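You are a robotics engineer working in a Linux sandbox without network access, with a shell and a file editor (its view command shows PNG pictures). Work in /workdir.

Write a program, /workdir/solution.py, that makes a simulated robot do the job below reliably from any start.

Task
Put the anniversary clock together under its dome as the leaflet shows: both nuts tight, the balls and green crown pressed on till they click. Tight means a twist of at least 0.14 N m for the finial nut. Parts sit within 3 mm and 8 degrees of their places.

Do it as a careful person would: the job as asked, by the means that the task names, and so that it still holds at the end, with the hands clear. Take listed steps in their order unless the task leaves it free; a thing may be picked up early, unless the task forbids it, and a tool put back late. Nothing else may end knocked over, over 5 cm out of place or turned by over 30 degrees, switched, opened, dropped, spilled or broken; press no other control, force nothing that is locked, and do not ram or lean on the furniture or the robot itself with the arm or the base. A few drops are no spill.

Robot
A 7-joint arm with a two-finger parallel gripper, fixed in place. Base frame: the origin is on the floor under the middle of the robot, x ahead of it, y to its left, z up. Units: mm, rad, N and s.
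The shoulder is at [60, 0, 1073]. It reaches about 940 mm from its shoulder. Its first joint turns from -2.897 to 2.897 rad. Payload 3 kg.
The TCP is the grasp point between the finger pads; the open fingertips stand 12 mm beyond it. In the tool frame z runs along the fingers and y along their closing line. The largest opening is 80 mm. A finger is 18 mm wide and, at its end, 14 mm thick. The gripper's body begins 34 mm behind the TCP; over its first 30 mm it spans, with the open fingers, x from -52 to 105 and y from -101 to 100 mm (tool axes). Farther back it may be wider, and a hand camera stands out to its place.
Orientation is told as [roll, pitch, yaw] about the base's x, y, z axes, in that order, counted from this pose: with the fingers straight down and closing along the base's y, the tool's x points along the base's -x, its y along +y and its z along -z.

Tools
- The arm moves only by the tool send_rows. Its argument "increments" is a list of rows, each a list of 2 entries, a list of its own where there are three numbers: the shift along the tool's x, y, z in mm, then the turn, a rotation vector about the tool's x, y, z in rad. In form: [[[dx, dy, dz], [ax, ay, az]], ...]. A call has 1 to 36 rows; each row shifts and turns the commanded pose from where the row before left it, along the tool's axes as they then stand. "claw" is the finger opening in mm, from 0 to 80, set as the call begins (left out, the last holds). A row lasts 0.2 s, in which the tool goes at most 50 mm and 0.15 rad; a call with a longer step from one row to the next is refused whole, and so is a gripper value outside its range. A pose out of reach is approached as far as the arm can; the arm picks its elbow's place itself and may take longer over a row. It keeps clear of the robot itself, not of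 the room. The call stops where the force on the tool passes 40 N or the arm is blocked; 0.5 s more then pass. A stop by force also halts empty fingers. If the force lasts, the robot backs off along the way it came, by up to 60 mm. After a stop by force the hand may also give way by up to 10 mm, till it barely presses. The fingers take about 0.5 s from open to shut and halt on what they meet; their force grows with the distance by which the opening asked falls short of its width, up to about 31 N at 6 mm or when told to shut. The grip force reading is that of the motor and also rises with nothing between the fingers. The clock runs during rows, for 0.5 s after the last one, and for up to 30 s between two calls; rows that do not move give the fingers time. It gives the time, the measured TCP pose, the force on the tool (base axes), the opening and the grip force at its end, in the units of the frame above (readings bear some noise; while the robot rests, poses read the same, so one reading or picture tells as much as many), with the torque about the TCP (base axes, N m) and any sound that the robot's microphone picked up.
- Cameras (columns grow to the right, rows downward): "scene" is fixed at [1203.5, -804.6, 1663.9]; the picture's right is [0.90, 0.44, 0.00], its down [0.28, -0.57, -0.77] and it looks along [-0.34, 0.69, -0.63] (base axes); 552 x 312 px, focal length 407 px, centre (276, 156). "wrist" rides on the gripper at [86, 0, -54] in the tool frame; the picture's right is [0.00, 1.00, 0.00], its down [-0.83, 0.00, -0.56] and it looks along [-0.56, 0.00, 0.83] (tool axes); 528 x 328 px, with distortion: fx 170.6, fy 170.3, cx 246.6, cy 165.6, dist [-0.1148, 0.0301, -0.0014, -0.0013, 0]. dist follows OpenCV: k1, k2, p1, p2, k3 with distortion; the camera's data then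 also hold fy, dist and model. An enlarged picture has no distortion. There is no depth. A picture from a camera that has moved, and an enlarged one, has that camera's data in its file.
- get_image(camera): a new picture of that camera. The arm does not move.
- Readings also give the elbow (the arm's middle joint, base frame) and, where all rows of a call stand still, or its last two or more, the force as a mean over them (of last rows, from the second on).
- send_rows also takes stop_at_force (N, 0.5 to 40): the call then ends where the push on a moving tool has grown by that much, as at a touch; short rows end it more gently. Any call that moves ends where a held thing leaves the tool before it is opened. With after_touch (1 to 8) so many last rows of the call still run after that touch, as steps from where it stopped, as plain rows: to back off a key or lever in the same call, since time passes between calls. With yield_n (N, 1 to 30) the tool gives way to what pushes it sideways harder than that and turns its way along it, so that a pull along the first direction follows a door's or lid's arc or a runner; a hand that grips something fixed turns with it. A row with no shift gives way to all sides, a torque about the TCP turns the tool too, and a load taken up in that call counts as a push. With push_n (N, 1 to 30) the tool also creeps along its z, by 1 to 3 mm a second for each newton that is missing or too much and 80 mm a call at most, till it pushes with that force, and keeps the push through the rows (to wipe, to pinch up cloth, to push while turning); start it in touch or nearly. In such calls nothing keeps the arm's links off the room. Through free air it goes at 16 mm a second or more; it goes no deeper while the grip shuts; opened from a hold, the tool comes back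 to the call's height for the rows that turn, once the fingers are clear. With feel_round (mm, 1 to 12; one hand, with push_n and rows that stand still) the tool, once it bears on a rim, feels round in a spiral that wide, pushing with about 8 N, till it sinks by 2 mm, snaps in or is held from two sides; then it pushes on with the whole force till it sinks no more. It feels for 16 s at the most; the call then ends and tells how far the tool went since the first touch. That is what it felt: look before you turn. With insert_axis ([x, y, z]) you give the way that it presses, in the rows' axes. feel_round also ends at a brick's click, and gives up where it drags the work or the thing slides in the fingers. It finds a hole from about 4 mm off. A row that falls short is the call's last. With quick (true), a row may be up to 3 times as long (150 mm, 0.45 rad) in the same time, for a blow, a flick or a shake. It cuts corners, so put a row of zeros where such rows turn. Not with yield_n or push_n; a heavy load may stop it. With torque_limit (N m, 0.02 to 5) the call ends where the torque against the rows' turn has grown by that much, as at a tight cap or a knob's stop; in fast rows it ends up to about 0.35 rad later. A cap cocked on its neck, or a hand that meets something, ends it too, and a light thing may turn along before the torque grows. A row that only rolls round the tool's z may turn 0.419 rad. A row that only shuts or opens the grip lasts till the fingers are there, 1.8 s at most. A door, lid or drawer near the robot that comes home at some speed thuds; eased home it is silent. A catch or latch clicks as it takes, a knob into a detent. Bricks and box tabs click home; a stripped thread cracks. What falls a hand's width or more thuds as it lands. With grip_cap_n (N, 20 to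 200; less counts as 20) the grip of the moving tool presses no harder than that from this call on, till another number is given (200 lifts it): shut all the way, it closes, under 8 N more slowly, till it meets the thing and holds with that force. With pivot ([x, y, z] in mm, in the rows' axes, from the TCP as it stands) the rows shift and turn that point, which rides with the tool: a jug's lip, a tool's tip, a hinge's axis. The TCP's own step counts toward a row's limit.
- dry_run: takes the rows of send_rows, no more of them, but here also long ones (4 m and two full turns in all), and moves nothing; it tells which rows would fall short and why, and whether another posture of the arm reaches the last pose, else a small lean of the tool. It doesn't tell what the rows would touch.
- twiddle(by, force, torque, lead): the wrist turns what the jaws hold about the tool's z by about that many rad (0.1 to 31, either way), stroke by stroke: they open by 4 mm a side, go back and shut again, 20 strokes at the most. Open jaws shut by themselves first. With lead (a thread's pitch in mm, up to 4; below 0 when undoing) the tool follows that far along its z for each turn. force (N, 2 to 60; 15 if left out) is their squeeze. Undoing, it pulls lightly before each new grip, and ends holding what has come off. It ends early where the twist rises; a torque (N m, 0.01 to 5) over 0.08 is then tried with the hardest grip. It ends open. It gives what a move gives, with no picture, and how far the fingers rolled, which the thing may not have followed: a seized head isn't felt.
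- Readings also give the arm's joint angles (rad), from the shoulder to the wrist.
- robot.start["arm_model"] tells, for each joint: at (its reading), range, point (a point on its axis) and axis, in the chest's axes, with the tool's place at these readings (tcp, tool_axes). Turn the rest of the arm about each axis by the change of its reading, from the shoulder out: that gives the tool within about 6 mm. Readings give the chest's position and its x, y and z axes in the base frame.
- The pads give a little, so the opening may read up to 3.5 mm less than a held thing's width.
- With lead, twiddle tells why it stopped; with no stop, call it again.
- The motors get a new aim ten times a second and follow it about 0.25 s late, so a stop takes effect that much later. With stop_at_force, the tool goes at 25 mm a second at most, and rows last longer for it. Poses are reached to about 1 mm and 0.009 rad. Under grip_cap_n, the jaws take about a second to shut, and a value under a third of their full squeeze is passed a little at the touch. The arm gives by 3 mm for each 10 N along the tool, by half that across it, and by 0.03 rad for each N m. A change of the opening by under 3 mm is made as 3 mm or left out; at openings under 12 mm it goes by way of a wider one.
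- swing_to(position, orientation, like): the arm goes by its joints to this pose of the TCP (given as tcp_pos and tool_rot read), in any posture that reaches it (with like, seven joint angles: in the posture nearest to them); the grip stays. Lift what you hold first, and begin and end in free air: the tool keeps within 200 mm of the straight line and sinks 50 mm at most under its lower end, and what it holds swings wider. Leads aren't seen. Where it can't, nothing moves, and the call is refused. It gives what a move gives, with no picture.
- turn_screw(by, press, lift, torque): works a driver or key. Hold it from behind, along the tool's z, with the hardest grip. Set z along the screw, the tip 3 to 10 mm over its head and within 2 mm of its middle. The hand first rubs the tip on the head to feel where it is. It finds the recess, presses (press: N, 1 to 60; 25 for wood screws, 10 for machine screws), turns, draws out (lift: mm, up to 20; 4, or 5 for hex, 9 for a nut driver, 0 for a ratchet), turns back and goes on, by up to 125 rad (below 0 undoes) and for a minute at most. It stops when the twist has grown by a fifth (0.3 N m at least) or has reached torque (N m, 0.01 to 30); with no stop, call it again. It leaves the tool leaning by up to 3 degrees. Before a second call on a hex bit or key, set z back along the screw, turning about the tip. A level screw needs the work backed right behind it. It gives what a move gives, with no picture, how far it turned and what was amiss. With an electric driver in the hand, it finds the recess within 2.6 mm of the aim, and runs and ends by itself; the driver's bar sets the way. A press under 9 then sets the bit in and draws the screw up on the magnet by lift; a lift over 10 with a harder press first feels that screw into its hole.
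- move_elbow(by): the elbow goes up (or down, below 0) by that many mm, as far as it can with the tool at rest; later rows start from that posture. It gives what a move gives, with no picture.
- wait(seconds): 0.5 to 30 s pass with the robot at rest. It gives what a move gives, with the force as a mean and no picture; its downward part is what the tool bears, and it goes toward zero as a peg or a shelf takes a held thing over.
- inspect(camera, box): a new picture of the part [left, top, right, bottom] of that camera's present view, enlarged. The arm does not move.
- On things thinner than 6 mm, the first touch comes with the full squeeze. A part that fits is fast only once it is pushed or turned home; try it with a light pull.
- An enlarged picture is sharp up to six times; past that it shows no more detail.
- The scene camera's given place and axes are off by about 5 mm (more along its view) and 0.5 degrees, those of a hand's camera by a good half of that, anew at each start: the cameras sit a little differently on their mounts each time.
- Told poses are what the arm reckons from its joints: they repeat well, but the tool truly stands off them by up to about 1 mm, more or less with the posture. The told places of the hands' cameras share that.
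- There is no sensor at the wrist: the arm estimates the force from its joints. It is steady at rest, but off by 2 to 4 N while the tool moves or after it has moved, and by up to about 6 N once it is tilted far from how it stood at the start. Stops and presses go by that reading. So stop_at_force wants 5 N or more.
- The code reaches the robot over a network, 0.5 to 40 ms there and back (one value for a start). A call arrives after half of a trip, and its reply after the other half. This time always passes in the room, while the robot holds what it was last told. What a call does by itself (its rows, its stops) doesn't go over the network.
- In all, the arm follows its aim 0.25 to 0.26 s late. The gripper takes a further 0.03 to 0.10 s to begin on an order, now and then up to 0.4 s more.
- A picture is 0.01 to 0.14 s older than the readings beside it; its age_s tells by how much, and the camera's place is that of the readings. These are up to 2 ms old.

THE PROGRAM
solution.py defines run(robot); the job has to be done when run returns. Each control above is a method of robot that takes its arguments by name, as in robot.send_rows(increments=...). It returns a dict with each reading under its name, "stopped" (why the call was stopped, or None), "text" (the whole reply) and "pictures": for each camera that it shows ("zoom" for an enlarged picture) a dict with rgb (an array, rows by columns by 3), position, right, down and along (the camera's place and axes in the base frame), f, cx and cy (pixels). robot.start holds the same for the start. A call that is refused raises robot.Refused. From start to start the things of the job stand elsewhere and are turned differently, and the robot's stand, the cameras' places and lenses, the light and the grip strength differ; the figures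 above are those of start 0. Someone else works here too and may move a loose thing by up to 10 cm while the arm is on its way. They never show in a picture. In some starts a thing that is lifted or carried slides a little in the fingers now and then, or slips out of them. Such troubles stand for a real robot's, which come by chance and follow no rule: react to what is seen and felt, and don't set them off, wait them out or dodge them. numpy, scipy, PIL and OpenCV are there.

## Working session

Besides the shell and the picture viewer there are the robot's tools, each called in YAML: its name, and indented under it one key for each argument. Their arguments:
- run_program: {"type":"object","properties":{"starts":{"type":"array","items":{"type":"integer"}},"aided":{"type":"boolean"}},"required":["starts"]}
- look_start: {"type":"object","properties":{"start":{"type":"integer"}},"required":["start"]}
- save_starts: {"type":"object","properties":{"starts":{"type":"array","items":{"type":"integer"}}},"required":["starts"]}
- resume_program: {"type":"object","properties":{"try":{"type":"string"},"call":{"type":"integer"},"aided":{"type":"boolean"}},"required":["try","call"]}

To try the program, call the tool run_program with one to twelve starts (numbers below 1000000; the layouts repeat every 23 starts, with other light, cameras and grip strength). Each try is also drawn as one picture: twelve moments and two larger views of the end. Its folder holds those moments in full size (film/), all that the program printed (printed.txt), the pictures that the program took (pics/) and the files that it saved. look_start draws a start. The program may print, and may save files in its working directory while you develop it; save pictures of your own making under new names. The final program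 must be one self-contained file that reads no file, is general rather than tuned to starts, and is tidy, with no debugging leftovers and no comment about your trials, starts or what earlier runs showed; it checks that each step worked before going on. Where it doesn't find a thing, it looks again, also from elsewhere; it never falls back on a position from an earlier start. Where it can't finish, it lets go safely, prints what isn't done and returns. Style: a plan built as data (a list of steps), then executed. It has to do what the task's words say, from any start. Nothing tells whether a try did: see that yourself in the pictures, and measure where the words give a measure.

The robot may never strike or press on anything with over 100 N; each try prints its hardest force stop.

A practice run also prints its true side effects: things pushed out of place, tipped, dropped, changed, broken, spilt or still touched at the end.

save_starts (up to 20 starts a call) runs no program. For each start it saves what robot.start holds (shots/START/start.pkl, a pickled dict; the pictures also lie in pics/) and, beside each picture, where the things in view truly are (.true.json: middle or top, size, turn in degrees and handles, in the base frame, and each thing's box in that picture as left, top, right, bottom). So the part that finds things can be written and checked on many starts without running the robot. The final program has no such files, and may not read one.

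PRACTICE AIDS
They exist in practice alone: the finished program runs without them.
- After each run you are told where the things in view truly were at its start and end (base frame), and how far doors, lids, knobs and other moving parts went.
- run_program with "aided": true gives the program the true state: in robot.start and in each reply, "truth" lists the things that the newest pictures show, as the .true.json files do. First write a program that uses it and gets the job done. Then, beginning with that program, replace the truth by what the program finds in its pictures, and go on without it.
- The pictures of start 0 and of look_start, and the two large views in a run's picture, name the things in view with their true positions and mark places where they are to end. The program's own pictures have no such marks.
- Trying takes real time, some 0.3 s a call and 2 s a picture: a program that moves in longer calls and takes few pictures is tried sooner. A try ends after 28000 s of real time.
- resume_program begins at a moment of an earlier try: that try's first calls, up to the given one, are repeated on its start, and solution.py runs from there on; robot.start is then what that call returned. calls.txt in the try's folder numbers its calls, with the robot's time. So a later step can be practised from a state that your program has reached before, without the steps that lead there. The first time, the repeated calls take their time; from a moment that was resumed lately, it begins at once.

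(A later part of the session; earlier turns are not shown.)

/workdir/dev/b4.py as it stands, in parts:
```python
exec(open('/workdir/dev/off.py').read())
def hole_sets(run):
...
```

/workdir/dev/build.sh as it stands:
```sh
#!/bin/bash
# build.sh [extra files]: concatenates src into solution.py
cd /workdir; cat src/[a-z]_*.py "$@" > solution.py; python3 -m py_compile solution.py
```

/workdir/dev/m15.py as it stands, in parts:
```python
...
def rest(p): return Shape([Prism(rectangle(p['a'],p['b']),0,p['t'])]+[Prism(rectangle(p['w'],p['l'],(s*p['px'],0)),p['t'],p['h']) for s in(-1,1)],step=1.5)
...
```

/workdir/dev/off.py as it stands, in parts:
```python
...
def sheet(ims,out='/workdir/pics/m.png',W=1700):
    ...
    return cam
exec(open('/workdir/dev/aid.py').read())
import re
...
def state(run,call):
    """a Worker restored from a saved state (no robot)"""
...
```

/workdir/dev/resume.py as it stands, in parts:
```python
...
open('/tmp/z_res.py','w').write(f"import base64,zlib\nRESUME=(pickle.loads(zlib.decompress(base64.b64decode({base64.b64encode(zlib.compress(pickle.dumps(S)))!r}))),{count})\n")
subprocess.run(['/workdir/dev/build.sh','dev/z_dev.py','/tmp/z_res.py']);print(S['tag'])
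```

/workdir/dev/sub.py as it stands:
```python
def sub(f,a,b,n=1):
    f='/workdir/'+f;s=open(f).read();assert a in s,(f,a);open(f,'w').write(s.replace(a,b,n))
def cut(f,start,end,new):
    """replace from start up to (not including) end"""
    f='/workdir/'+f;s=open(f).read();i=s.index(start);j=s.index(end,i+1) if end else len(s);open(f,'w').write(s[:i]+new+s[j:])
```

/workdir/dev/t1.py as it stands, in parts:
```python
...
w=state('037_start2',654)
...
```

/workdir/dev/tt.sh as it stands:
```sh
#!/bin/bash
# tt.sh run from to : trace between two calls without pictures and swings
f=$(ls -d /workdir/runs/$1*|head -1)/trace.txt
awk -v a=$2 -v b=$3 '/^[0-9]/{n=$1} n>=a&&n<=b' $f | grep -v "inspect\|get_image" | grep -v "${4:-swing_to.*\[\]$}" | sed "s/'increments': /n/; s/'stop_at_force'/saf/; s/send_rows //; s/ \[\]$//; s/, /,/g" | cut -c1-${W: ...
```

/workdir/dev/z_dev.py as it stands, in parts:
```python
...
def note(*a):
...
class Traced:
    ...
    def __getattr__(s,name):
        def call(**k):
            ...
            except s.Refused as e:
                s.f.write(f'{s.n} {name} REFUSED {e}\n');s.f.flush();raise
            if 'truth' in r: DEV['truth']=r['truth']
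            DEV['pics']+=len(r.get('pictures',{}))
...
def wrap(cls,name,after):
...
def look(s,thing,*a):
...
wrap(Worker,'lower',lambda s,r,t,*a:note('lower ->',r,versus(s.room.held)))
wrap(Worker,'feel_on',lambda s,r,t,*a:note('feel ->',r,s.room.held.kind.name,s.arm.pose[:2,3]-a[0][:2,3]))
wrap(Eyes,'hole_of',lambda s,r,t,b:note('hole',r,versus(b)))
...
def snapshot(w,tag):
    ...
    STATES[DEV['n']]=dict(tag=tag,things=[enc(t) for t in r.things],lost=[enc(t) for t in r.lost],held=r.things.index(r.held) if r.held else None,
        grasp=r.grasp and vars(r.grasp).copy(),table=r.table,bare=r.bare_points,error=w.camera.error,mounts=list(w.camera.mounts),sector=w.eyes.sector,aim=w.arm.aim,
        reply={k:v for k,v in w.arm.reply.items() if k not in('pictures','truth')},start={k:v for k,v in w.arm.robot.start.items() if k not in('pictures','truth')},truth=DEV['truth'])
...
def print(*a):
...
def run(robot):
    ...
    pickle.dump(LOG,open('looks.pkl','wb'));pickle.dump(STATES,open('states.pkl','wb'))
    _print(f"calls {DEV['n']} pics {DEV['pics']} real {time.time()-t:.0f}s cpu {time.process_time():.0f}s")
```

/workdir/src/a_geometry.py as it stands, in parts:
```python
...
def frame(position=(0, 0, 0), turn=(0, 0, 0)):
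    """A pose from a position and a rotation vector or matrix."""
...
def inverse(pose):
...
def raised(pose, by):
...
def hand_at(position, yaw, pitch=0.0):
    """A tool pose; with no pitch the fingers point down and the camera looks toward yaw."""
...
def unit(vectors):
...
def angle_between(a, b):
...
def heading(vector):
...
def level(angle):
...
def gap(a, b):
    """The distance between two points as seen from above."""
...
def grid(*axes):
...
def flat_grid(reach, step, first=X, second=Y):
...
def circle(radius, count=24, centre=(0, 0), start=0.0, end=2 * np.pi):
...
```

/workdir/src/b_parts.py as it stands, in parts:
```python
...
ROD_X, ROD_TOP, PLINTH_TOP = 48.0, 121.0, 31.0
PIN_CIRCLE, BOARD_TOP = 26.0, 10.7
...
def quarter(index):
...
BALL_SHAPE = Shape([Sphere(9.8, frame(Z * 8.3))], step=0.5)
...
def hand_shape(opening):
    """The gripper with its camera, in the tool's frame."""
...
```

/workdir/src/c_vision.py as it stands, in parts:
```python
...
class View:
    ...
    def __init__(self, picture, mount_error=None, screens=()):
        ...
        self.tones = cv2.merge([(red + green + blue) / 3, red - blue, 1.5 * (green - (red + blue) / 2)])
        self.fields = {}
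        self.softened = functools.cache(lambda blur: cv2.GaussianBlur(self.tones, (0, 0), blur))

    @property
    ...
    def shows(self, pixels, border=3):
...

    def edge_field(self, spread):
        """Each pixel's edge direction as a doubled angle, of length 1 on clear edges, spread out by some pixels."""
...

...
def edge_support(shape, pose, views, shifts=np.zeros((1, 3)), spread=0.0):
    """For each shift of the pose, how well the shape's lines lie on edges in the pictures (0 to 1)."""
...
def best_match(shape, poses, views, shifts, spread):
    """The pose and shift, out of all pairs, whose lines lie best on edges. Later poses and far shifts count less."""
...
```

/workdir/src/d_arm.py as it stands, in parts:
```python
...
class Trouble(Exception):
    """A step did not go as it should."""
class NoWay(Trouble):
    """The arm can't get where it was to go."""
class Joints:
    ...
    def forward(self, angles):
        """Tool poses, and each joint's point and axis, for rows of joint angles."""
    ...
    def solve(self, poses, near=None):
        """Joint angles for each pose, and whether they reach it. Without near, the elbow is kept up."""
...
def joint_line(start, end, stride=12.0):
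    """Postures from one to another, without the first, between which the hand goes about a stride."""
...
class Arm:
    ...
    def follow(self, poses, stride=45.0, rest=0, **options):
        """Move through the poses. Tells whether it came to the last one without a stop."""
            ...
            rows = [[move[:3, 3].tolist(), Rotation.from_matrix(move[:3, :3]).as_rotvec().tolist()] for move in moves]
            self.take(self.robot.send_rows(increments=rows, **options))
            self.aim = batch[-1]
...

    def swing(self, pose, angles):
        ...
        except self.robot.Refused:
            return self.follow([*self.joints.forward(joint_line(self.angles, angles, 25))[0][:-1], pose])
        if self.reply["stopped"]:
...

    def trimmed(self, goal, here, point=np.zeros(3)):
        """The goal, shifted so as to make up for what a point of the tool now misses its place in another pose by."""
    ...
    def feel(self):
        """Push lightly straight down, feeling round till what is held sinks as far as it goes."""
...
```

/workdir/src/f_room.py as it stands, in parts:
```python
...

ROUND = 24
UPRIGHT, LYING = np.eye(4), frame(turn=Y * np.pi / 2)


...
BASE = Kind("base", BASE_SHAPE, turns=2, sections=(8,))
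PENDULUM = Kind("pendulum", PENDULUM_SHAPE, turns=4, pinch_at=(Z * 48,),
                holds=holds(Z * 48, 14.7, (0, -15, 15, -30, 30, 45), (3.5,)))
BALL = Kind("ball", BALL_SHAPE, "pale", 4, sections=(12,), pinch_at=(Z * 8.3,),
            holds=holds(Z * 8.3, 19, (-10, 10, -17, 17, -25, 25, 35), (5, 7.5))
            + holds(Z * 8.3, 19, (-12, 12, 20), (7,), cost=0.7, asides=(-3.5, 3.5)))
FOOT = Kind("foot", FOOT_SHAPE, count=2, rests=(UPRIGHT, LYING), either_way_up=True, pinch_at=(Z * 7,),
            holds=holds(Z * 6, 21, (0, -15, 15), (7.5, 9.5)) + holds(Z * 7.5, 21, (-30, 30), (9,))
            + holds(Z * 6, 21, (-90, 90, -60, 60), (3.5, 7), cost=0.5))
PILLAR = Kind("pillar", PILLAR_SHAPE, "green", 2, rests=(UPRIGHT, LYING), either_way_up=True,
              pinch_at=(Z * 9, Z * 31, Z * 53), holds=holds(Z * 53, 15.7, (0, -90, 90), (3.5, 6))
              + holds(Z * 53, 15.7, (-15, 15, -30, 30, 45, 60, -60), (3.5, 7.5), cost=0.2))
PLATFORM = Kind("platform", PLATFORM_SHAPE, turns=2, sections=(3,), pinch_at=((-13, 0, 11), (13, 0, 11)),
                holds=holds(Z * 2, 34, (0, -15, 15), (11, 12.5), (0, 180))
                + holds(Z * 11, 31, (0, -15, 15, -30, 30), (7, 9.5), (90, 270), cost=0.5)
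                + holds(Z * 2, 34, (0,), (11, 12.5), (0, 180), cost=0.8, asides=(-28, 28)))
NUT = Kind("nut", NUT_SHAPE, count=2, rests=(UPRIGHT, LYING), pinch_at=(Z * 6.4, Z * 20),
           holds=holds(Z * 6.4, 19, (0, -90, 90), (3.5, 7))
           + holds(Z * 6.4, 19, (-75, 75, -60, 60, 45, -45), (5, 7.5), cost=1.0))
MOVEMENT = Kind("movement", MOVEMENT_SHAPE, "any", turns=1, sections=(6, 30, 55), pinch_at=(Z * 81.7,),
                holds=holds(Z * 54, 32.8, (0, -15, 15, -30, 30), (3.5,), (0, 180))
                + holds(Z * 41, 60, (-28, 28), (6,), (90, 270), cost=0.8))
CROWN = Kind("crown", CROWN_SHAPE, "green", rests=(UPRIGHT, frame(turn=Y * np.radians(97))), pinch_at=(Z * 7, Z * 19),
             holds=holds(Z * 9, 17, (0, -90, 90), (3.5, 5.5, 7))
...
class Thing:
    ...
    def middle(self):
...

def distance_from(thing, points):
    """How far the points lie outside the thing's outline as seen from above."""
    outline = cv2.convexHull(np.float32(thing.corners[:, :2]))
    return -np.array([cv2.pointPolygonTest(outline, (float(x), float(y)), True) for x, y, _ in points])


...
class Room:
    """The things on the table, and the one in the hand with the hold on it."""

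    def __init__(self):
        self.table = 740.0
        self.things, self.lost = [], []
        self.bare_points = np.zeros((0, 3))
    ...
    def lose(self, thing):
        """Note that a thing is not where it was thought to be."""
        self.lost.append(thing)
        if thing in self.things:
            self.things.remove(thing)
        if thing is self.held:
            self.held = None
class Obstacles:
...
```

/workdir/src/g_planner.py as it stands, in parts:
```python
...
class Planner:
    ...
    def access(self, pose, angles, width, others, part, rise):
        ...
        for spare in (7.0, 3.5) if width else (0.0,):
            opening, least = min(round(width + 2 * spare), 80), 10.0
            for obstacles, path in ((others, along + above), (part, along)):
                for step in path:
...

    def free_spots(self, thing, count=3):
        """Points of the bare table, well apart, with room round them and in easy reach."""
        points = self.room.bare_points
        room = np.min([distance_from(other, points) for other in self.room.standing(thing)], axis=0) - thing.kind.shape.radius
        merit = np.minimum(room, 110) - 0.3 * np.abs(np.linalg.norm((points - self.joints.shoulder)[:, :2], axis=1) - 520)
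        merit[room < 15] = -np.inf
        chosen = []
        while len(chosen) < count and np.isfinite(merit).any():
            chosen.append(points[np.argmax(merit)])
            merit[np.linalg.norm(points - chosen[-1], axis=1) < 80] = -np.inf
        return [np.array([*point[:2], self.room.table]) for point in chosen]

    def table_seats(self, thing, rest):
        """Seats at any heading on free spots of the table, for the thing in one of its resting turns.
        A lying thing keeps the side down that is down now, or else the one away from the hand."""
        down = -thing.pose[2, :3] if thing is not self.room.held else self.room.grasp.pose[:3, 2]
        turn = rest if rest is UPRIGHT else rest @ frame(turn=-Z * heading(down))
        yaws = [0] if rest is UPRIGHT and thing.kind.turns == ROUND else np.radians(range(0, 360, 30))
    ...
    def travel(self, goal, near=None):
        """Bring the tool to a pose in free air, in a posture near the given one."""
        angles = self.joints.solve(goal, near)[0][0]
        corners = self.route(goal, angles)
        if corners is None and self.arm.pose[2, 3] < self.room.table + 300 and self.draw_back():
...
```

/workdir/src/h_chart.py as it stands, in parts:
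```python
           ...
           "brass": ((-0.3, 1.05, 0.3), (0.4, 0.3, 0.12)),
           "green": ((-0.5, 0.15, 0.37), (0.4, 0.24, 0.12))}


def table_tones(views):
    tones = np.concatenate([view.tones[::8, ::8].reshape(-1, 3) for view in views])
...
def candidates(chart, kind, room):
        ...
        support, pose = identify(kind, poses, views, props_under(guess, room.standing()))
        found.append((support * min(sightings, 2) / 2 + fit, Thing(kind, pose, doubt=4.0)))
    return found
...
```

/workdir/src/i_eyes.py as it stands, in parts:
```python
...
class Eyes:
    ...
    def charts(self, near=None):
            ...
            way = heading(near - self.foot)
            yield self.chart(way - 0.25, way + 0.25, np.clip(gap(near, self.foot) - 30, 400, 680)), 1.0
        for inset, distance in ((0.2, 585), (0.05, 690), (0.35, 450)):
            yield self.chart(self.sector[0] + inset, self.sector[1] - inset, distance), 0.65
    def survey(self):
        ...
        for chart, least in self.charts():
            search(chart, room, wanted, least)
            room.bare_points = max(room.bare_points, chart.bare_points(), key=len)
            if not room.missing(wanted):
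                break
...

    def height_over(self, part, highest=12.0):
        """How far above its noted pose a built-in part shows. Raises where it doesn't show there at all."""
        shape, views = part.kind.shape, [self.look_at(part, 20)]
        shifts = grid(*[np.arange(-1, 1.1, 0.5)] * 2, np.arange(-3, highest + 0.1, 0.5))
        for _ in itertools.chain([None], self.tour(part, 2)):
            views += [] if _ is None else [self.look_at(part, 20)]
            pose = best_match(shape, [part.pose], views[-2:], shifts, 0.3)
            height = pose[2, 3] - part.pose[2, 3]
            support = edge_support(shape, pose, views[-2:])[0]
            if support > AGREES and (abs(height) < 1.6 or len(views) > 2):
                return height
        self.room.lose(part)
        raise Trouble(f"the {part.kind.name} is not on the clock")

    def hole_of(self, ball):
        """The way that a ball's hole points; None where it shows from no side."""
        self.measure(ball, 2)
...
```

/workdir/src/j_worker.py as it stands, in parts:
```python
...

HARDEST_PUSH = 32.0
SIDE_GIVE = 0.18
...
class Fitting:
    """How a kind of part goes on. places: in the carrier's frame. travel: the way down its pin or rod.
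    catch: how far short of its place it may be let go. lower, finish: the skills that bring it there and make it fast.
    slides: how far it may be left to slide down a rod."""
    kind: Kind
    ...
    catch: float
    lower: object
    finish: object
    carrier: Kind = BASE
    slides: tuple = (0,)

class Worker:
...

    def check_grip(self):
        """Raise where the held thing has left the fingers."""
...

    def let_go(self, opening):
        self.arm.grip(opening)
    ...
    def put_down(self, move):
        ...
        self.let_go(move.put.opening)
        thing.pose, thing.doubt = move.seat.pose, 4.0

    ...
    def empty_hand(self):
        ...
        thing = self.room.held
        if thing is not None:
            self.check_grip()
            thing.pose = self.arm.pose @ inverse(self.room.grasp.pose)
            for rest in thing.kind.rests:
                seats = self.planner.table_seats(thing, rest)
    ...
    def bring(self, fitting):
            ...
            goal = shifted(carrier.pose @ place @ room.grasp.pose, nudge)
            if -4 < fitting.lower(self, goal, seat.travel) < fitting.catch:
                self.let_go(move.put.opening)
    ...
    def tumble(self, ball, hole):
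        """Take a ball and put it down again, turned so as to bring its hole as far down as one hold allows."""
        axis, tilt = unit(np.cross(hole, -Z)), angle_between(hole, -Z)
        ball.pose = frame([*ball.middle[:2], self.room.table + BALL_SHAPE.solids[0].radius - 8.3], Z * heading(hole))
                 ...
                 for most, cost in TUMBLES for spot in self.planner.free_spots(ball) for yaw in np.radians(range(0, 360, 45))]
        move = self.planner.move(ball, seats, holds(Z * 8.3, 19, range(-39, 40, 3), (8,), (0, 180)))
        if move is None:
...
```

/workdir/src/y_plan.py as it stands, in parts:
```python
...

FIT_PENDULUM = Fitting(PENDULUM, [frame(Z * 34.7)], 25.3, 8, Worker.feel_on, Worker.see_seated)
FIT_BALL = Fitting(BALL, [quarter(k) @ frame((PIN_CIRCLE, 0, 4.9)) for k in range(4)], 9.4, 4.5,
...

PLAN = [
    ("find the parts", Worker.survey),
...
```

```bash
cd /workdir && for d in runs/03[4-7]*; do [ -f $d/trace.txt ] || continue; echo "$d takes=$(grep -c "'claw': 0.0.* w[1-9]" $d/trace.txt) last=$(grep -o '^[0-9]* ' $d/trace.txt | tail -1)"; grep -B3 "left the tool" $d/trace.txt | grep -v "inspect\|get_image\|PRINT\|^--\|#" | sed "s/'increments': /n/; s/send_rows //" | cut -c1-130; done 2>/dev/null | head -90
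```

```text
runs/034_start11 takes=1 last= 
runs/034_start20 takes=21 last= 
493 {n3} -> 674.6 [663.6, 297.4, 777.6] [-0.004, 0.0, 0.63] F[-0.6, 0.5, 1.5] w32.7 []
494 {n7, 'stop_at_force': 8.0} -> 676.6 [665.6, 297.5, 752.0] [-0.002, 0.002, 0.632] F[-0.4, -0.2, 0.5] w32.7 []
495 {n2, 'claw': 0.0} -> 677.7 [665.6, 297.5, 752.0] [-0.002, 0.002, 0.632] F[-1.0, -0.4, -0.1] w17.7 []
496 {n5} -> 679.3 [665.0, 297.2, 801.7] [-0.002, 0.002, 0.632] F[1.2, -0.6, 0.7] w0.0 ['stopped in row 5: the held thing left the 
593 {n3} -> 935.3 [641.2, 301.1, 771.2] [0.0, 0.785, -1.425] F[-0.8, 1.0, 0.8] w33.3 []
594 {n7, 'stop_at_force': 8.0} -> 937.2 [638.4, 319.1, 754.7] [0.0, 0.785, -1.425] F[-3.2, 1.5, 4.6] w33.3 []
595 {n2, 'claw': 0.0} -> 938.3 [638.3, 319.0, 754.7] [-0.002, 0.785, -1.425] F[-3.1, 1.8, 5.8] w16.8 []
596 {n5} -> 939.5 [638.0, 319.6, 795.3] [0.0, 0.785, -1.425] F[-0.9, 0.6, 1.4] w0.0 ['stopped in row 5: the held thing left the to
runs/034_start5 takes=20 last= 
343 {n3} -> 475.2 [450.8, 316.3, 776.4] [0.002, 0.527, 1.567] F[-0.3, -1.8, 1.5] w34.9 []
344 {n7, 'stop_at_force': 8.0} -> 477.1 [450.7, 304.5, 755.1] [0.0, 0.525, 1.566] F[0.0, -1.6, 2.7] w34.7 []
345 {n2, 'claw': 0.0} -> 478.3 [450.6, 304.6, 755.2] [0.0, 0.525, 1.574] F[-1.1, -2.0, 4.2] w18.9 []
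346 {n5} -> 479.7 [450.3, 304.3, 804.3] [0.0, 0.523, 1.576] F[-0.3, -2.3, 0.4] w0.0 ['stopped in row 5: the held thing left the to
682 {n3} -> 1203.3 [569.3, -256.3, 997.9] [0.0, -0.002, 2.614] F[-0.3, 0.3, 1.6] w37.0 []
683 {n7, 'stop_at_force': 8.0} -> 1205.3 [569.4, -256.3, 972.9] [0.0, -0.002, 2.616] F[-2.2, 0.9, 0.5] w37.0 []
684 {n2, 'claw': 0.0} -> 1206.4 [569.3, -256.3, 972.9] [0.0, -0.002, 2.614] F[-2.2, 1.1, 0.4] w23.7 []
685 {n5} -> 1207.9 [569.5, -256.5, 1023.0] [0.0, -0.002, 2.616] F[-0.9, -0.6, 0.0] w0.0 ['stopped in row 5: the held thing left th
runs/034_start8 takes=19 last= 
runs/035_start8 takes=0 last=30 
runs/036_start15 takes=8 last=490 
runs/036_start2 takes=8 last=403 
runs/036_start7 takes=8 last=435 
runs/037_start0 takes=16 last= 
runs/037_start1 takes=15 last= 
runs/037_start11 takes=13 last= 
runs/037_start13 takes=0 last=56 
runs/037_start15 takes=0 last=48 
runs/037_start2 takes=49 last= 
1990 {n3} -> 3041.0 [282.8, 523.7, 780.1] [0.002, -0.174, -2.07] F[0.5, 0.8, -0.4] w33.2 []
1991 {n7, 'stop_at_force': 8.0} -> 3043.1 [280.5, 520.2, 753.8] [0.002, -0.176, -2.072] F[1.0, 0.2, 0.5] w33.2 []
1992 {n2, 'claw': 0.0} -> 3044.4 [280.4, 520.0, 753.8] [0.002, -0.176, -2.07] F[0.8, -0.1, 0.5] w18.3 []
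1993 {n5} -> 3046.1 [280.8, 519.6, 803.3] [0.002, -0.175, -2.071] F[0.9, 0.4, -2.5] w0.0 ['stopped in row 5: the held thing left t
2708 swing_to {} -> 4128.7 [283.1, 518.7, 895.0] [0.004, -0.171, 2.356] F[2.9, 1.1, -1.8] w17.8 []
2709 swing_to {} -> 4130.4 [425.5, 449.5, 896.7] [0.023, -0.178, 1.779] F[-3.3, 13.8, 0.6] w0.0 ['heard: thud', 'stopped: the held
runs/037_start20 takes=0 last=75 
runs/037_start3 takes=15 last= 
runs/037_start4 takes=34 last= 
310 {n3} -> 516.6 [307.9, 424.2, 778.5] [0.0, -0.178, -2.876] F[0.0, 1.2, -0.6] w33.1 []
311 {n7, 'stop_at_force': 8.0} -> 518.7 [303.8, 421.6, 753.5] [0.0, -0.178, -2.876] F[-1.1, 0.7, -0.5] w33.1 []
312 {n2, 'claw': 0.0} -> 520.0 [303.8, 421.5, 753.5] [0.0, -0.178, -2.876] F[-1.2, 0.4, -0.5] w17.6 []
313 {n5} -> 521.4 [303.3, 421.5, 794.1] [0.0, -0.177, -2.876] F[-0.6, -0.7, 0.2] w0.0 ['stopped in row 5: the held thing left the 
1146 {n3} -> 1928.4 [521.9, 209.3, 778.6] [0.002, 0.178, 0.499] F[0.4, -0.2, -0.9] w32.8 []
1147 {n7, 'stop_at_force': 8.0} -> 1930.5 [517.5, 207.1, 753.8] [0.002, 0.178, 0.499] F[-1.3, -0.8, -0.2] w32.8 []
1148 {n2, 'claw': 0.0} -> 1931.8 [517.5, 207.1, 753.8] [0.002, 0.178, 0.499] F[-1.3, -0.8, -0.2] w18.0 []
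1149 {n5} -> 1933.7 [518.3, 206.8, 803.7] [0.002, 0.178, 0.499] F[-1.2, -0.7, -1.0] w0.0 ['stopped in row 5: the held thing left t
1615 {n3} -> 2712.1 [521.3, 211.3, 778.7] [0.002, 0.178, 0.544] F[-1.0, -1.3, -1.4] w33.1 []
1616 {n7, 'stop_at_force': 8.0} -> 2714.2 [518.4, 207.9, 754.6] [0.002, 0.176, 0.544] F[-0.3, -1.4, -0.6] w33.1 []
1617 {n2, 'claw': 0.0} -> 2715.5 [518.3, 207.9, 754.4] [0.002, 0.176, 0.544] F[-0.2, -1.4, -0.6] w18.0 []
1618 {n5} -> 2717.4 [517.8, 208.0, 804.2] [0.002, 0.176, 0.544] F[-0.4, -1.3, -1.6] w0.0 ['stopped in row 5: the held thing left t
1776 {n7, 'stop_at_force': 8.0} -> 2971.8 [517.0, 206.7, 753.7] [0.0, 0.173, 0.499] F[-1.6, -0.4, 1.5] w32.8 []
1777 {n2, 'claw': 0.0} -> 2973.2 [517.0, 206.8, 753.8] [0.0, 0.173, 0.499] F[-1.6, -0.5, 1.6] w18.0 []
1778 {n5} -> 2974.9 [517.0, 206.6, 804.0] [0.0, 0.173, 0.499] F[-0.5, -1.2, -0.3] w18.0 []
1779 swing_to {} -> 2976.2 [517.3, 207.6, 794.3] [0.0, 0.173, 0.526] F[1.1, -0.2, 1.1] w0.0 ['stopped: the held thing left the too
runs/037_start7 takes=0 last= 
```

```bash
cd /workdir && for d in runs/037_start{0,1,2,3,4,11}; do echo $d; grep -v "#\|inspect\|get_image" $d/trace.txt | grep -B1 -A1 REFUSED | grep -v "^--\|REFUSED" | sed "s/'increments': /n/; s/send_rows //; s/, /,/g" | cut -c1-190 | head -6; done; echo; W=200 dev/tt.sh 037_start3 499 537 | cut -c1-220
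```

```text
runs/037_start0
838 swing_to {} -> 1274.9 [255.9,573.3,1130.1] [0.002,0.3,1.239] F[-0.8,1.0,1.2] w80.0 []
840 {n27} -> 1281.2 [280.4,644.5,1110.8] [-0.004,0.353,1.238] F[-1.4,-1.7,-1.0] w80.0 ['out of reach,approached as far as the arm can: row 27 (row 27: the arm is stretched; short by 22.0 mm 
887 swing_to {} -> 1314.0 [256.1,572.4,1129.5] [-0.001,0.302,1.239] F[0.7,-1.0,-0.4] w80.0 []
889 {n27} -> 1320.5 [280.3,644.1,1110.4] [0.0,0.353,1.239] F[-1.3,-1.7,1.9] w80.0 ['out of reach,approached as far as the arm can: row 27 (row 27: the arm is stretched; short by 22.0 mm and 
937 swing_to {} -> 1357.0 [255.7,573.7,1129.9] [0.002,0.298,1.243] F[-1.3,-1.3,1.0] w80.0 []
939 {n27} -> 1363.3 [280.1,645.1,1111.1] [0.003,0.349,1.241] F[-1.5,0.2,-1.0] w80.0 ['out of reach,approached as far as the arm can: row 27 (row 27: the arm is stretched; short by 21.0 mm an
runs/037_start1
512 swing_to {} -> 796.5 [84.0,573.0,939.0] [-0.002,-0.105,-2.997] F[-0.7,1.3,-0.6] w29.4 []
514 {n25} -> 802.3 [-263.2,430.8,945.1] [0.0,-0.263,-1.038] F[-0.9,-0.6,-1.2] w29.4 []
516 {n21} -> 807.4 [-252.8,417.6,795.2] [-0.003,-0.26,-1.031] F[-2.2,-0.2,-0.8] w29.4 []
522 {n6} -> 816.1 [-261.9,432.9,822.5] [-0.004,-0.26,-1.031] F[-0.9,-0.4,-1.7] w44.3 []
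524 {n21} -> 821.2 [-249.6,412.8,846.1] [-0.002,-0.004,-0.929] F[-1.4,-0.6,-1.4] w44.3 []
527 {n24} -> 827.1 [-255.5,419.2,846.1] [0.003,-0.002,2.211] F[-1.7,-0.4,0.1] w44.3 []
runs/037_start2
runs/037_start3
runs/037_start4
runs/037_start11
588 swing_to {} -> 916.1 [650.6,134.5,1130.4] [0.004,0.304,0.227] F[-1.1,-1.1,-0.6] w80.0 []
590 {n26} -> 922.2 [723.8,151.7,1109.5] [-0.002,0.354,0.227] F[-0.6,0.0,-0.9] w80.0 ['out of reach,approached as far as the arm can: row 26 (row 26: the arm is stretched; short by 22.0 mm an
638 swing_to {} -> 959.3 [650.4,136.8,1130.7] [-0.002,0.302,0.223] F[0.5,-0.6,-0.7] w80.0 []
640 {n26} -> 966.1 [723.3,151.4,1110.1] [-0.005,0.356,0.224] F[-1.5,-0.5,0.1] w80.0 ['out of reach,approached as far as the arm can: row 26 (row 26: the arm is stretched; short by 22.0 mm an
687 swing_to {} -> 999.7 [650.6,136.0,1129.8] [-0.002,0.302,0.22] F[-1.6,-0.7,-1.6] w80.0 []
689 {n27} -> 1006.2 [727.0,152.9,1120.4] [0.0,0.321,0.222] F[0.9,-1.3,-1.4] w80.0 ['out of reach,approached as far as the arm can: row 27 (row 27: the arm is stretched; short by 12.0 mm and 

   # height pillar 0.0 ERR [1.0,0.8,-1.5] tilt 0/180 yaw -78/-55.0
   # PRINT done: put pillar 2 on its rod
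   # end put pillar 2 on its rod True 51s real 2s cpu
   # ===== lay the platform on the pillars
   # STATE 499
   # update base 2 True [0.76,0.78] [493.78,501.66,739.31] ERR [0.8,0.7,-1.2] tilt 0/0 yaw 132/-48.0
   # update movement 2 True [0.79,0.75] [590.21,398.51,739.72] ERR [0.9,0.1,-0.2] tilt 0/0 yaw -37/-37.0
   # update platform 2 True [0.88,0.86] [567.65,172.87,743.75] ERR [1.0,0.1,-0.4] tilt 13/13 yaw 63/63.0
   # update rest 2 True [0.86,0.82] [513.37,231.96,739.16] 
   # move platform 0.1s ('cost',0.57,'slide',0,'open',48,48,'take z',[-0.2,0.1,-0.97],'put z',[0.0,0.0,-1.0],'in tool',[0.0,0.0,14.5])
514 {n2,'claw': 48.0} -> 796.9 [573.5,152.3,891.7] [0.003,0.002,1.902] F[-2.6,-0.7,0.9] w48.2
   # update platform 1 True [0.84] [567.24,171.57,744.26] ERR [0.6,-1.2,0.1] tilt 13/13 yaw 63/63.0
   # update rest 1 True [0.88] [513.03,231.43,739.47] 
518 {n3} -> 801.4 [575.5,167.1,782.5] [0.23,-0.005,1.105] F[-0.5,-1.1,1.5] w48.2
519 {n7,saf: 8.0} -> 803.5 [569.8,170.3,760.4] [0.225,-0.005,1.105] F[-2.9,-2.3,6.2] w47.7
520 {n2,'claw': 0.0} -> 805.0 [569.6,169.9,759.7] [0.229,-0.005,1.101] F[-3.4,-1.9,4.2] w0.0
521 {n2,'claw': 48.0} -> 806.9 [572.0,170.5,765.0] [0.213,-0.01,1.105] F[-0.9,-0.3,7.9] w47.4
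522 {n5} -> 808.6 [583.1,162.3,826.1] [0.227,-0.007,1.105] F[-0.6,-2.9,-0.9] w47.5
   # PRINT trouble (lay the platform on the pillars): the fingers did not get hold of the platform
   # STATE 522
   # update base 2 True [0.81,0.77] [493.96,501.59,739.42] ERR [1.0,0.6,-1.1] tilt 0/0 yaw 132/-48.0
   # update movement 2 True [0.82,0.8] [590.21,398.68,739.74] ERR [0.9,0.3,-0.2] tilt 0/0 yaw -37/-37.0
   # update platform 2 False [0.4,0.22] [567.24,171.57,744.26] ERR [-28.4,12.8,4.1] tilt 13/0 yaw 63/64.0
   # update rest 2 True [0.83,0.86] [513.54,231.81,739.45] 
   # PRINT trouble (lay the platform on the pillars): the platform is not where it was
   # STATE 537
```

```bash
cd /workdir && cat > /tmp/e1.py <<'EOF'
import sys;sys.path.insert(0,'/workdir/dev')
from sub import *
# memory
sub('src/c_vision.py','''        self.fields = {}
        self.softened = functools.cache(lambda blur: cv2.GaussianBlur(self.tones, (0, 0), blur))
''','''        self.fields, self.blurs = {}, {}
''')
sub('src/c_vision.py','''    def edge_field(self, spread):''','''    def softened(self, blur):
        if blur not in self.blurs:
            self.blurs[blur] = cv2.GaussianBlur(self.tones, (0, 0), blur)
        return self.blurs[blur]

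    def edge_field(self, spread):''')
# swing fallback
sub('src/d_arm.py','''            return self.follow([*self.joints.forward(joint_line(self.angles, angles, 25))[0][:-1], pose])''',
'''            return self.follow([*self.joints.forward(joint_line(self.angles, angles))[0][:-1], pose], stop_at_force=15)''')
# table outline
sub('src/f_room.py','''def distance_from(thing, points):
    """How far the points lie outside the thing's outline as seen from above."""
    outline = cv2.convexHull(np.float32(thing.corners[:, :2]))
    return -np.array([cv2.pointPolygonTest(outline, (float(x), float(y)), True) for x, y, _ in points])
''','''def beyond(corners, points):
    """How far the points lie outside the outline round some corners, as seen from above."""
    outline = cv2.convexHull(np.float32(corners[:, :2]))
    return -np.array([cv2.pointPolygonTest(outline, (float(x), float(y)), True) for x, y, _ in points])


def distance_from(thing, points):
    return beyond(thing.corners, points)
''')
sub('src/f_room.py','''        self.things, self.lost = [], []''','''        self.things, self.lost, self.mistaken = [], [], []''')
sub('src/f_room.py','''        self.lost.append(thing)
''','''        self.lost.append(thing)
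        if thing.doubt >= GLIMPSED:
            self.mistaken.append(thing)
''')
sub('src/f_room.py','''ROUND = 24
''','''ROUND = 24
GLIMPSED = 4.0
''')
sub('src/f_room.py','''    """The things on the table, and the one in the hand with the hold on it."""
''','''    """The things on the table, and the one in the hand with the hold on it. bare_points: where the table was seen.
    lost: what is to be searched for. mistaken: what was glimpsed from afar, and was not there at a closer look."""
''')
sub('src/h_chart.py','''        found.append((support * min(sightings, 2) / 2 + fit, Thing(kind, pose, doubt=4.0)))''',
'''        thing = Thing(kind, pose, doubt=GLIMPSED)
        mistakes = sum(other.kind is kind and gap(other.middle, thing.middle) < 6 for other in room.mistaken)
        if beyond(room.bare_points, [thing.middle])[0] < 90:
            found.append((support * min(sightings, 2) / 2 + fit - 0.3 * mistakes, thing))''')
sub('src/i_eyes.py','''            search(chart, room, wanted, least)
            room.bare_points = max(room.bare_points, chart.bare_points(), key=len)
''','''            room.bare_points = np.r_[room.bare_points, chart.bare_points()]
            search(chart, room, wanted, least)
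''')
sub('src/j_worker.py','''move.seat.pose, 4.0''','''move.seat.pose, 3.0''')
cut('src/g_planner.py','    def free_spots(','    def table_seats(','''    def free_spots(self, thing, count=3):
        """Points of the table, well apart and well inside its edge, with room round them and in easy reach."""
        shoulder = self.joints.shoulder
        points = flat_grid(850, 25) + (*shoulder[:2], self.room.table)
        points = points[np.abs(np.arctan2(points[:, 1], points[:, 0] - shoulder[0])) < 2.0]
        points = points[beyond(self.room.bare_points, points) < -50]
        room = np.min([distance_from(other, points) for other in self.room.standing(thing)], axis=0)
        room -= np.linalg.norm((thing.corners - thing.middle)[:, :2], axis=1).max()
        merit = np.minimum(room, 110) - 0.3 * np.abs(np.linalg.norm((points - shoulder)[:, :2], axis=1) - 520)
        merit[room < 25] = -np.inf
        chosen = []
        while len(chosen) < count and np.isfinite(merit).any():
            chosen.append(points[np.argmax(merit)])
            merit[np.linalg.norm(points - chosen[-1], axis=1) < 80] = -np.inf
        return chosen

''')
sub('src/g_planner.py','''            opening, least = min(round(width + 2 * spare), 80), 10.0
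''','''            opening = min(round(width + 2 * spare), 80)
            least = 10.0 if others.headroom(hand_shape(opening), pose) > -0.5 else 0
''')
sub('src/g_planner.py','''        angles = self.joints.solve(goal, near)[0][0]
        corners''','''        (angles,), (reached,) = self.joints.solve(goal, near)
        if not reached:
            raise NoWay("the place is out of the arm's reach")
        corners''')
sub('src/i_eyes.py','400, 680)','400, 640)');sub('src/i_eyes.py','(0.05, 690)','(0.05, 640)')
cut('src/i_eyes.py','    def height_over(','    def hole_of(','''    def height_over(self, part, highest=12.0):
        """How far above its noted pose a built-in part shows. Raises where it doesn't show there at all."""
        shape, views = part.kind.shape, [self.look_at(part, 20)]
        shifts = grid(*[np.arange(-1, 1.1, 0.5)] * 2, np.arange(-3, highest + 0.1, 0.5))
        for again in range(3):
            if again:
                self.measure(self.room.group(PENDULUM if part.kind in (PENDULUM, BALL) else BASE), 2)
                views = [self.look_at(part, 20) for _ in self.tour(part, 1 + again)]
            pose = best_match(shape, [part.pose], views, shifts * (1 + again, 1 + again, 1), 0.3)
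            height = pose[2, 3] - part.pose[2, 3]
            if edge_support(shape, pose, views)[0] > AGREES and (abs(height) < 1.6 or again):
                return height
        self.room.lose(part)
        raise Trouble(f"the {part.kind.name} is not on the clock")

''')
# worker
cut('src/j_worker.py','    def check_grip(','    def let_go(','''    def has_slipped(self):
        """Whether the held thing has left the fingers; it is then noted as lost."""
        thing = self.room.held
        thing.pose = self.arm.pose @ inverse(self.room.grasp.pose)
        if self.arm.opening < max(self.room.grasp.width - 8, 1.5):
            self.room.lose(thing)
        return self.room.held is None

    def check_grip(self):
        name = self.room.held.kind.name
        if self.has_slipped():
            raise Trouble(f"the {name} slipped out of the fingers")

    def lower(self, goal, travel, further=1.0):
        """Lower the held part, slowly where it may meet something. Tells how far above the goal it came to rest."""
        arm, above = self.arm, raised(goal, travel + 4)
        arm.follow([above], 8, stop_at_force=TOUCH)
        aim = arm.trimmed(goal, above, inverse(self.room.grasp.pose)[:3, 3])
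        stages = [(travel + 4, 2, TOUCH), (max(travel - 5, -further), 0.8, LIGHT_TOUCH)]
        stages += [(12, 5, TOUCH)] * (travel > 25) + [(-further, 1.5, TOUCH)] * (travel - 5 > -further)
        for height, stride, force in stages:
            if not arm.reply["stopped"]:
                arm.follow([raised(aim, height)], stride, stop_at_force=force)
        reached = arm.pose[2, 3]
        if reached - arm.aim[2, 3] > 1:
            arm.follow([raised(arm.aim, reached - arm.aim[2, 3])])
        self.check_grip()
        return reached - goal[2, 3]

    def insert(self, fitting, goal, travel):
        """Lower the held part onto its pin or rod, feeling for a snug one. Tells whether it went on."""
        height = self.lower(goal, travel)
        if height >= fitting.catch and fitting.snug:
            self.arm.feel()
            self.check_grip()
            height = self.arm.pose[2, 3] - goal[2, 3]
        return -4 < height < fitting.catch

''')
sub('src/j_worker.py','''        if thing is not None:
            self.check_grip()
            thing.pose = self.arm.pose @ inverse(self.room.grasp.pose)
''','''        if thing is not None and not self.has_slipped():
''')
sub('src/j_worker.py','''if -4 < fitting.lower(self, goal, seat.travel) < fitting.catch:''','''if self.insert(fitting, goal, seat.travel):''')
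sub('src/j_worker.py','''    catch: how far short of its place it may be let go. lower, finish: the skills that bring it there and make it fast.
    slides: how far it may be left to slide down a rod."""''','''    catch: how far short of its place it may be let go. finish: the skill that makes it fast.
    snug: whether its pin is worth feeling for. slides: how far it may be left to slide down a rod."""''')
sub('src/j_worker.py','''    lower: object
    finish: object
''','''    finish: object
    snug: bool = True
''')
sub('src/j_worker.py','HARDEST_PUSH = 32.0','LIGHT_TOUCH, HARDEST_PUSH = 6.0, 32.0')
cut('src/j_worker.py','        axis, tilt = unit(np.cross(hole','        move = self.planner.move(ball, seats','''        centre, height = BALL_SHAPE.solids[0].at, Z * BALL_SHAPE.solids[0].radius
        ball.pose = frame((*ball.middle[:2], self.room.table) + height, Z * heading(hole)) @ inverse(centre)
        seats = [Seat(frame(spot + height, Z * yaw) @ frame(turn=Y * min(angle_between(hole, -Z), most)) @ inverse(centre), cost=cost)
                 for most, cost in TUMBLES for spot in self.planner.free_spots(ball) for yaw in np.radians(range(0, 360, 45))]
''')
cut('src/y_plan.py','FIT_PENDULUM =','PLAN = [','''FIT_PENDULUM = Fitting(PENDULUM, [frame(Z * 34.7)], 25.3, 8, Worker.see_seated)
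FIT_BALL = Fitting(BALL, [quarter(k) @ frame((PIN_CIRCLE, 0, 4.9)) for k in range(4)], 9.4, 4.5, Worker.press_home,
                   carrier=PENDULUM)
FIT_FOOT = Fitting(FOOT, on_rods(PLINTH_TOP), 90, 15, Worker.see_seated, snug=False, slides=(0, 25, 47, 60))
FIT_PILLAR = Fitting(PILLAR, on_rods(43), 78, 15, Worker.see_seated, snug=False, slides=(0, 25, 50))
FIT_PLATFORM = Fitting(PLATFORM, [frame(Z * 105)], 16, 6, Worker.see_seated)
FIT_NUT = Fitting(NUT, on_rods(116), 5, 3.6, Worker.screw_down)
FIT_MOVEMENT = Fitting(MOVEMENT, [frame(Z * 109.6) @ quarter(k) for k in (0, 2)], 9.5, 4, Worker.see_seated)
FIT_CROWN = Fitting(CROWN, [frame(Z * 183.6)], 8.2, 5, Worker.press_home)
FIT_DOME = Fitting(DOME, [frame(Z * 22)], 195, 3, Worker.see_seated, snug=False)

''')
sub('dev/z_dev.py','''wrap(Worker,'feel_on',lambda s,r,t,*a:note('feel ->',r,s.room.held.kind.name,s.arm.pose[:2,3]-a[0][:2,3]))''','''wrap(Worker,'insert',lambda s,r,t,f,g,tr:note('insert ->',r,s.room.held.kind.name,s.arm.pose[:3,3]-g[:3,3]))''')
sub('dev/z_dev.py','''s.f.write(f'{s.n} {name} REFUSED {e}\\n');s.f.flush();raise''','''s.f.write(f'{s.n} {name} REFUSED {e}\\n');s.f.flush();s.n-=1;raise''')
sub('dev/z_dev.py',"bare=r.bare_points,","bare=r.bare_points,mistaken=[enc(t) for t in r.mistaken],")
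sub('dev/z_dev.py','''cpu {time.process_time():.0f}s")''','''cpu {time.process_time():.0f}s mem {__import__('resource').getrusage(0).ru_maxrss//1024}")''')
EOF
python3 /tmp/e1.py && cat > dev/t1.py <<'EOF'
exec(open('/workdir/dev/off.py').read())
w=state('037_start2',654)
w.take=lambda *a:print('take',a[1].hold.pose[:3,2],a[1].put.pose[:3,2],a[1].cost);w.put_down=lambda m:None;w.put_aside=lambda b:print('aside')
for t in (53,81,123,155):
  for y in (0,80,200):
    b=w.room.loose(BALL)[0];print(t,y,end=' ');w.tumble(b,level(np.radians(y))*np.sin(np.radians(t))-Z*np.cos(np.radians(t)))
for d in (585,620,640,660):
    print(d,w.arm.joints.solve(hand_at(w.eyes.foot + level(0.5) * d + Z * OVERVIEW_HEIGHT, 0.5, 0.3)))
w=state('037_start3',735);print([t.middle for t in w.room.loose(NUT)],beyond(w.room.bare_points,[t.middle for t in w.room.loose(NUT)]))
ims=[]
for run,call in (('037_start1',567),('037_start0',44),('037_start2',41),('037_start3',40),('037_start4',40),('037_start11',40)):
    w=state(run,call)
    P=w.room.bare_points
    print(run,max(beyond(P,[t.middle for t in w.room.things])))
    im=np.full((400,560,3),255,np.uint8)
    px=lambda p:(int(150+p[0]/3),int(330-p[1]/3))
    for p in P: cv2.circle(im,px(p),1,(0,0,255),-1)
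    for t in w.room.things:
        cv2.polylines(im,[np.int32([px(p) for p in cv2.convexHull(np.float32(t.corners[:,:2]))[:,0]])],True,(0,0,0))
    for k in(DOME,BALL):
        for i,p in enumerate(w.planner.free_spots(w.room.all(k)[0])): cv2.circle(im,px(p),9-2*i,(255,0,0) if k is DOME else (0,160,0),2)
    cv2.circle(im,px(w.arm.joints.shoulder),8,(0,0,0),2);cv2.putText(im,run,(4,16),0,.6,(0,0,0))
    ims.append(im)
sheet(ims)
EOF
OMP_NUM_THREADS=1 python3 dev/t1.py
```

```text
53 0 take [ 0.1   0.   -0.99] [-0.52 -0.52 -0.68] 0.6221164536456837
53 80 take [ 0.1   0.   -0.99] [-0.   -0.73 -0.68] 0.6017291582047649
53 200 take [ 0.5   0.   -0.87] [-0.   -0.39 -0.92] 0.5827844103315195
81 0 take [ 0.54 -0.   -0.84] [-0.39 -0.39 -0.84] 0.8849767288490832
81 80 take [ 0.26  0.   -0.97] [-0.78  0.   -0.63] 1.1062451760262313
81 200 take [ 0.54  0.   -0.84] [-0.39 -0.39 -0.84] 0.6935489317367067
123 0 take [ 0.54 -0.   -0.84] [-0.39 -0.39 -0.84] 0.8849767288490832
123 80 take [ 0.26  0.   -0.97] [-0.78  0.   -0.63] 1.1062451760262313
123 200 take [ 0.54  0.   -0.84] [-0.39 -0.39 -0.84] 0.6935489317367067
155 0 take [ 0.54 -0.   -0.84] [-0.39 -0.39 -0.84] 0.8849767288490832
155 80 take [ 0.26  0.   -0.97] [-0.78  0.   -0.63] 1.1062451760262313
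155 200 take [ 0.54  0.   -0.84] [-0.39 -0.39 -0.84] 0.6935489317367067
585 (array([[ 0.5 ,  0.29, -0.  ,  1.49, -0.  ,  1.66,  0.  ]]), array([ True]))
620 (array([[ 0.5 ,  0.42, -0.  ,  1.29, -0.  ,  1.73,  0.  ]]), array([ True]))
640 (array([[ 0.5 ,  0.51, -0.  ,  1.15, -0.  ,  1.78,  0.  ]]), array([ True]))
660 (array([[ 0.5 ,  0.62, -0.  ,  0.98, -0.  ,  1.84,  0.  ]]), array([ True]))
[array([1110.9 ,  151.32,  748.55])] [169.78]
037_start1 -14.550689697265627
037_start0 88.55670185995646
037_start2 27.38766684057376
037_start3 39.53376469067629
037_start4 20.423086968232873
037_start11 41.18057570059218
```

```bash
cd /workdir && python3 - <<'EOF'
import sys;sys.path.insert(0,'/workdir/dev')
from sub import *
sub('src/h_chart.py','''        if beyond(room.bare_points, [thing.middle])[0] < 90:''','''        if not kind.holds or gap(thing.middle, (0, 0)) < FARTHEST:''')
sub('src/h_chart.py','''def table_tones(''','''FARTHEST = 1040.0


def table_tones(''')
sub('src/h_chart.py','''(0.4, 0.24, 0.12))}


FARTHEST''','''(0.4, 0.24, 0.12))}
FARTHEST''')
EOF
dev/build.sh dev/z_dev.py
```

```text
(no output)
```

View /workdir/pics/m.png

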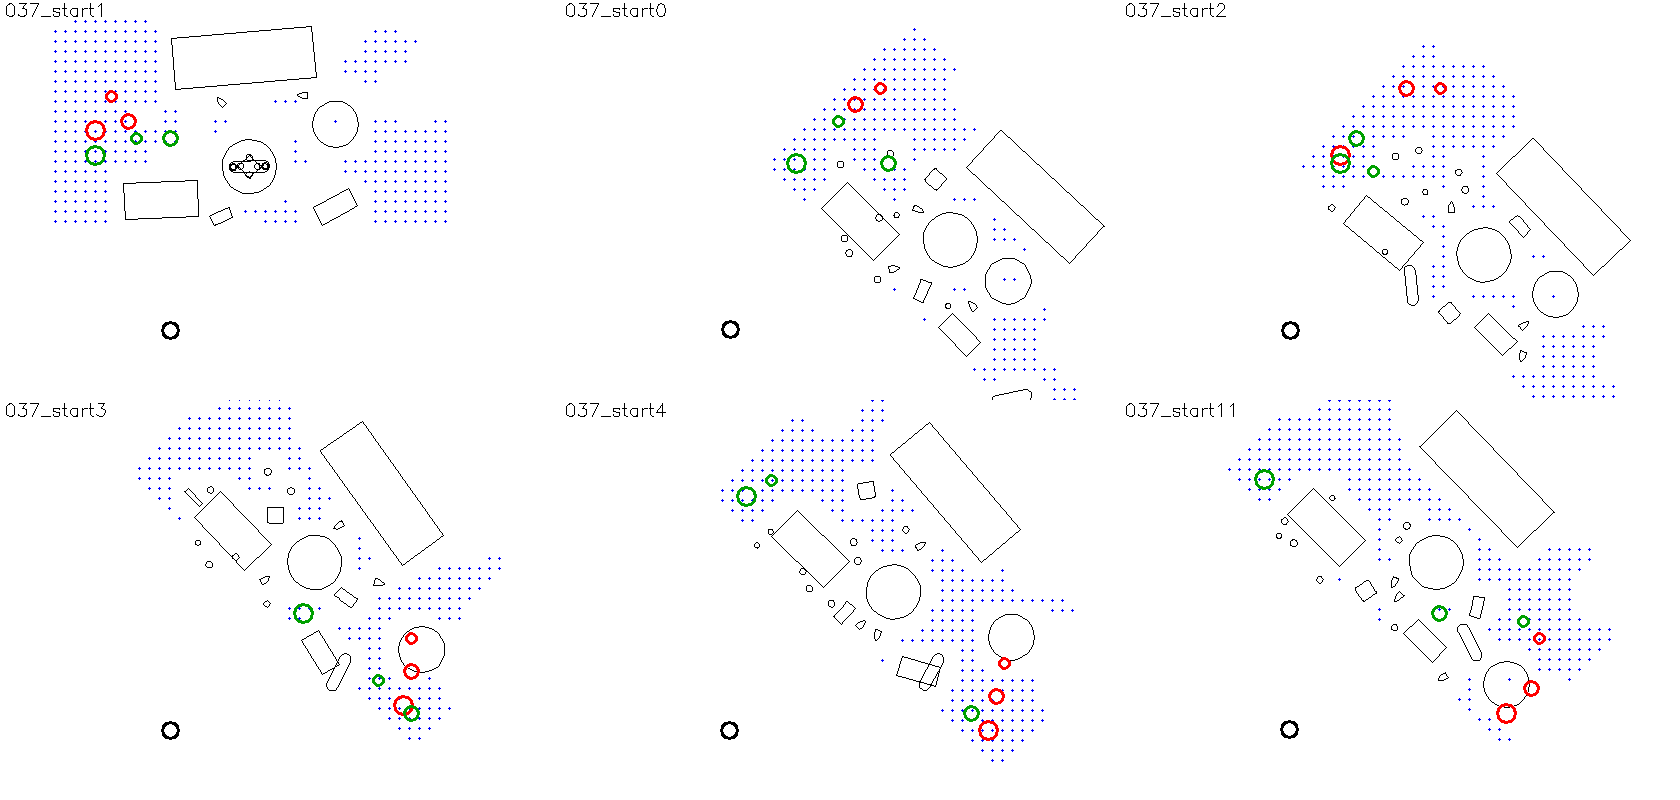

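```bash
cd /workdir && python3 - <<'EOF'
import sys;sys.path.insert(0,'/workdir/dev')
from sub import *
sub('src/g_planner.py','''        merit[room < 25] = -np.inf
''','''        merit[(room < 25) | (distance_from(thing, points) < 30) & (thing is not self.room.held)] = -np.inf
''')
EOF
dev/build.sh dev/z_dev.py
```

```text
(no output)
```

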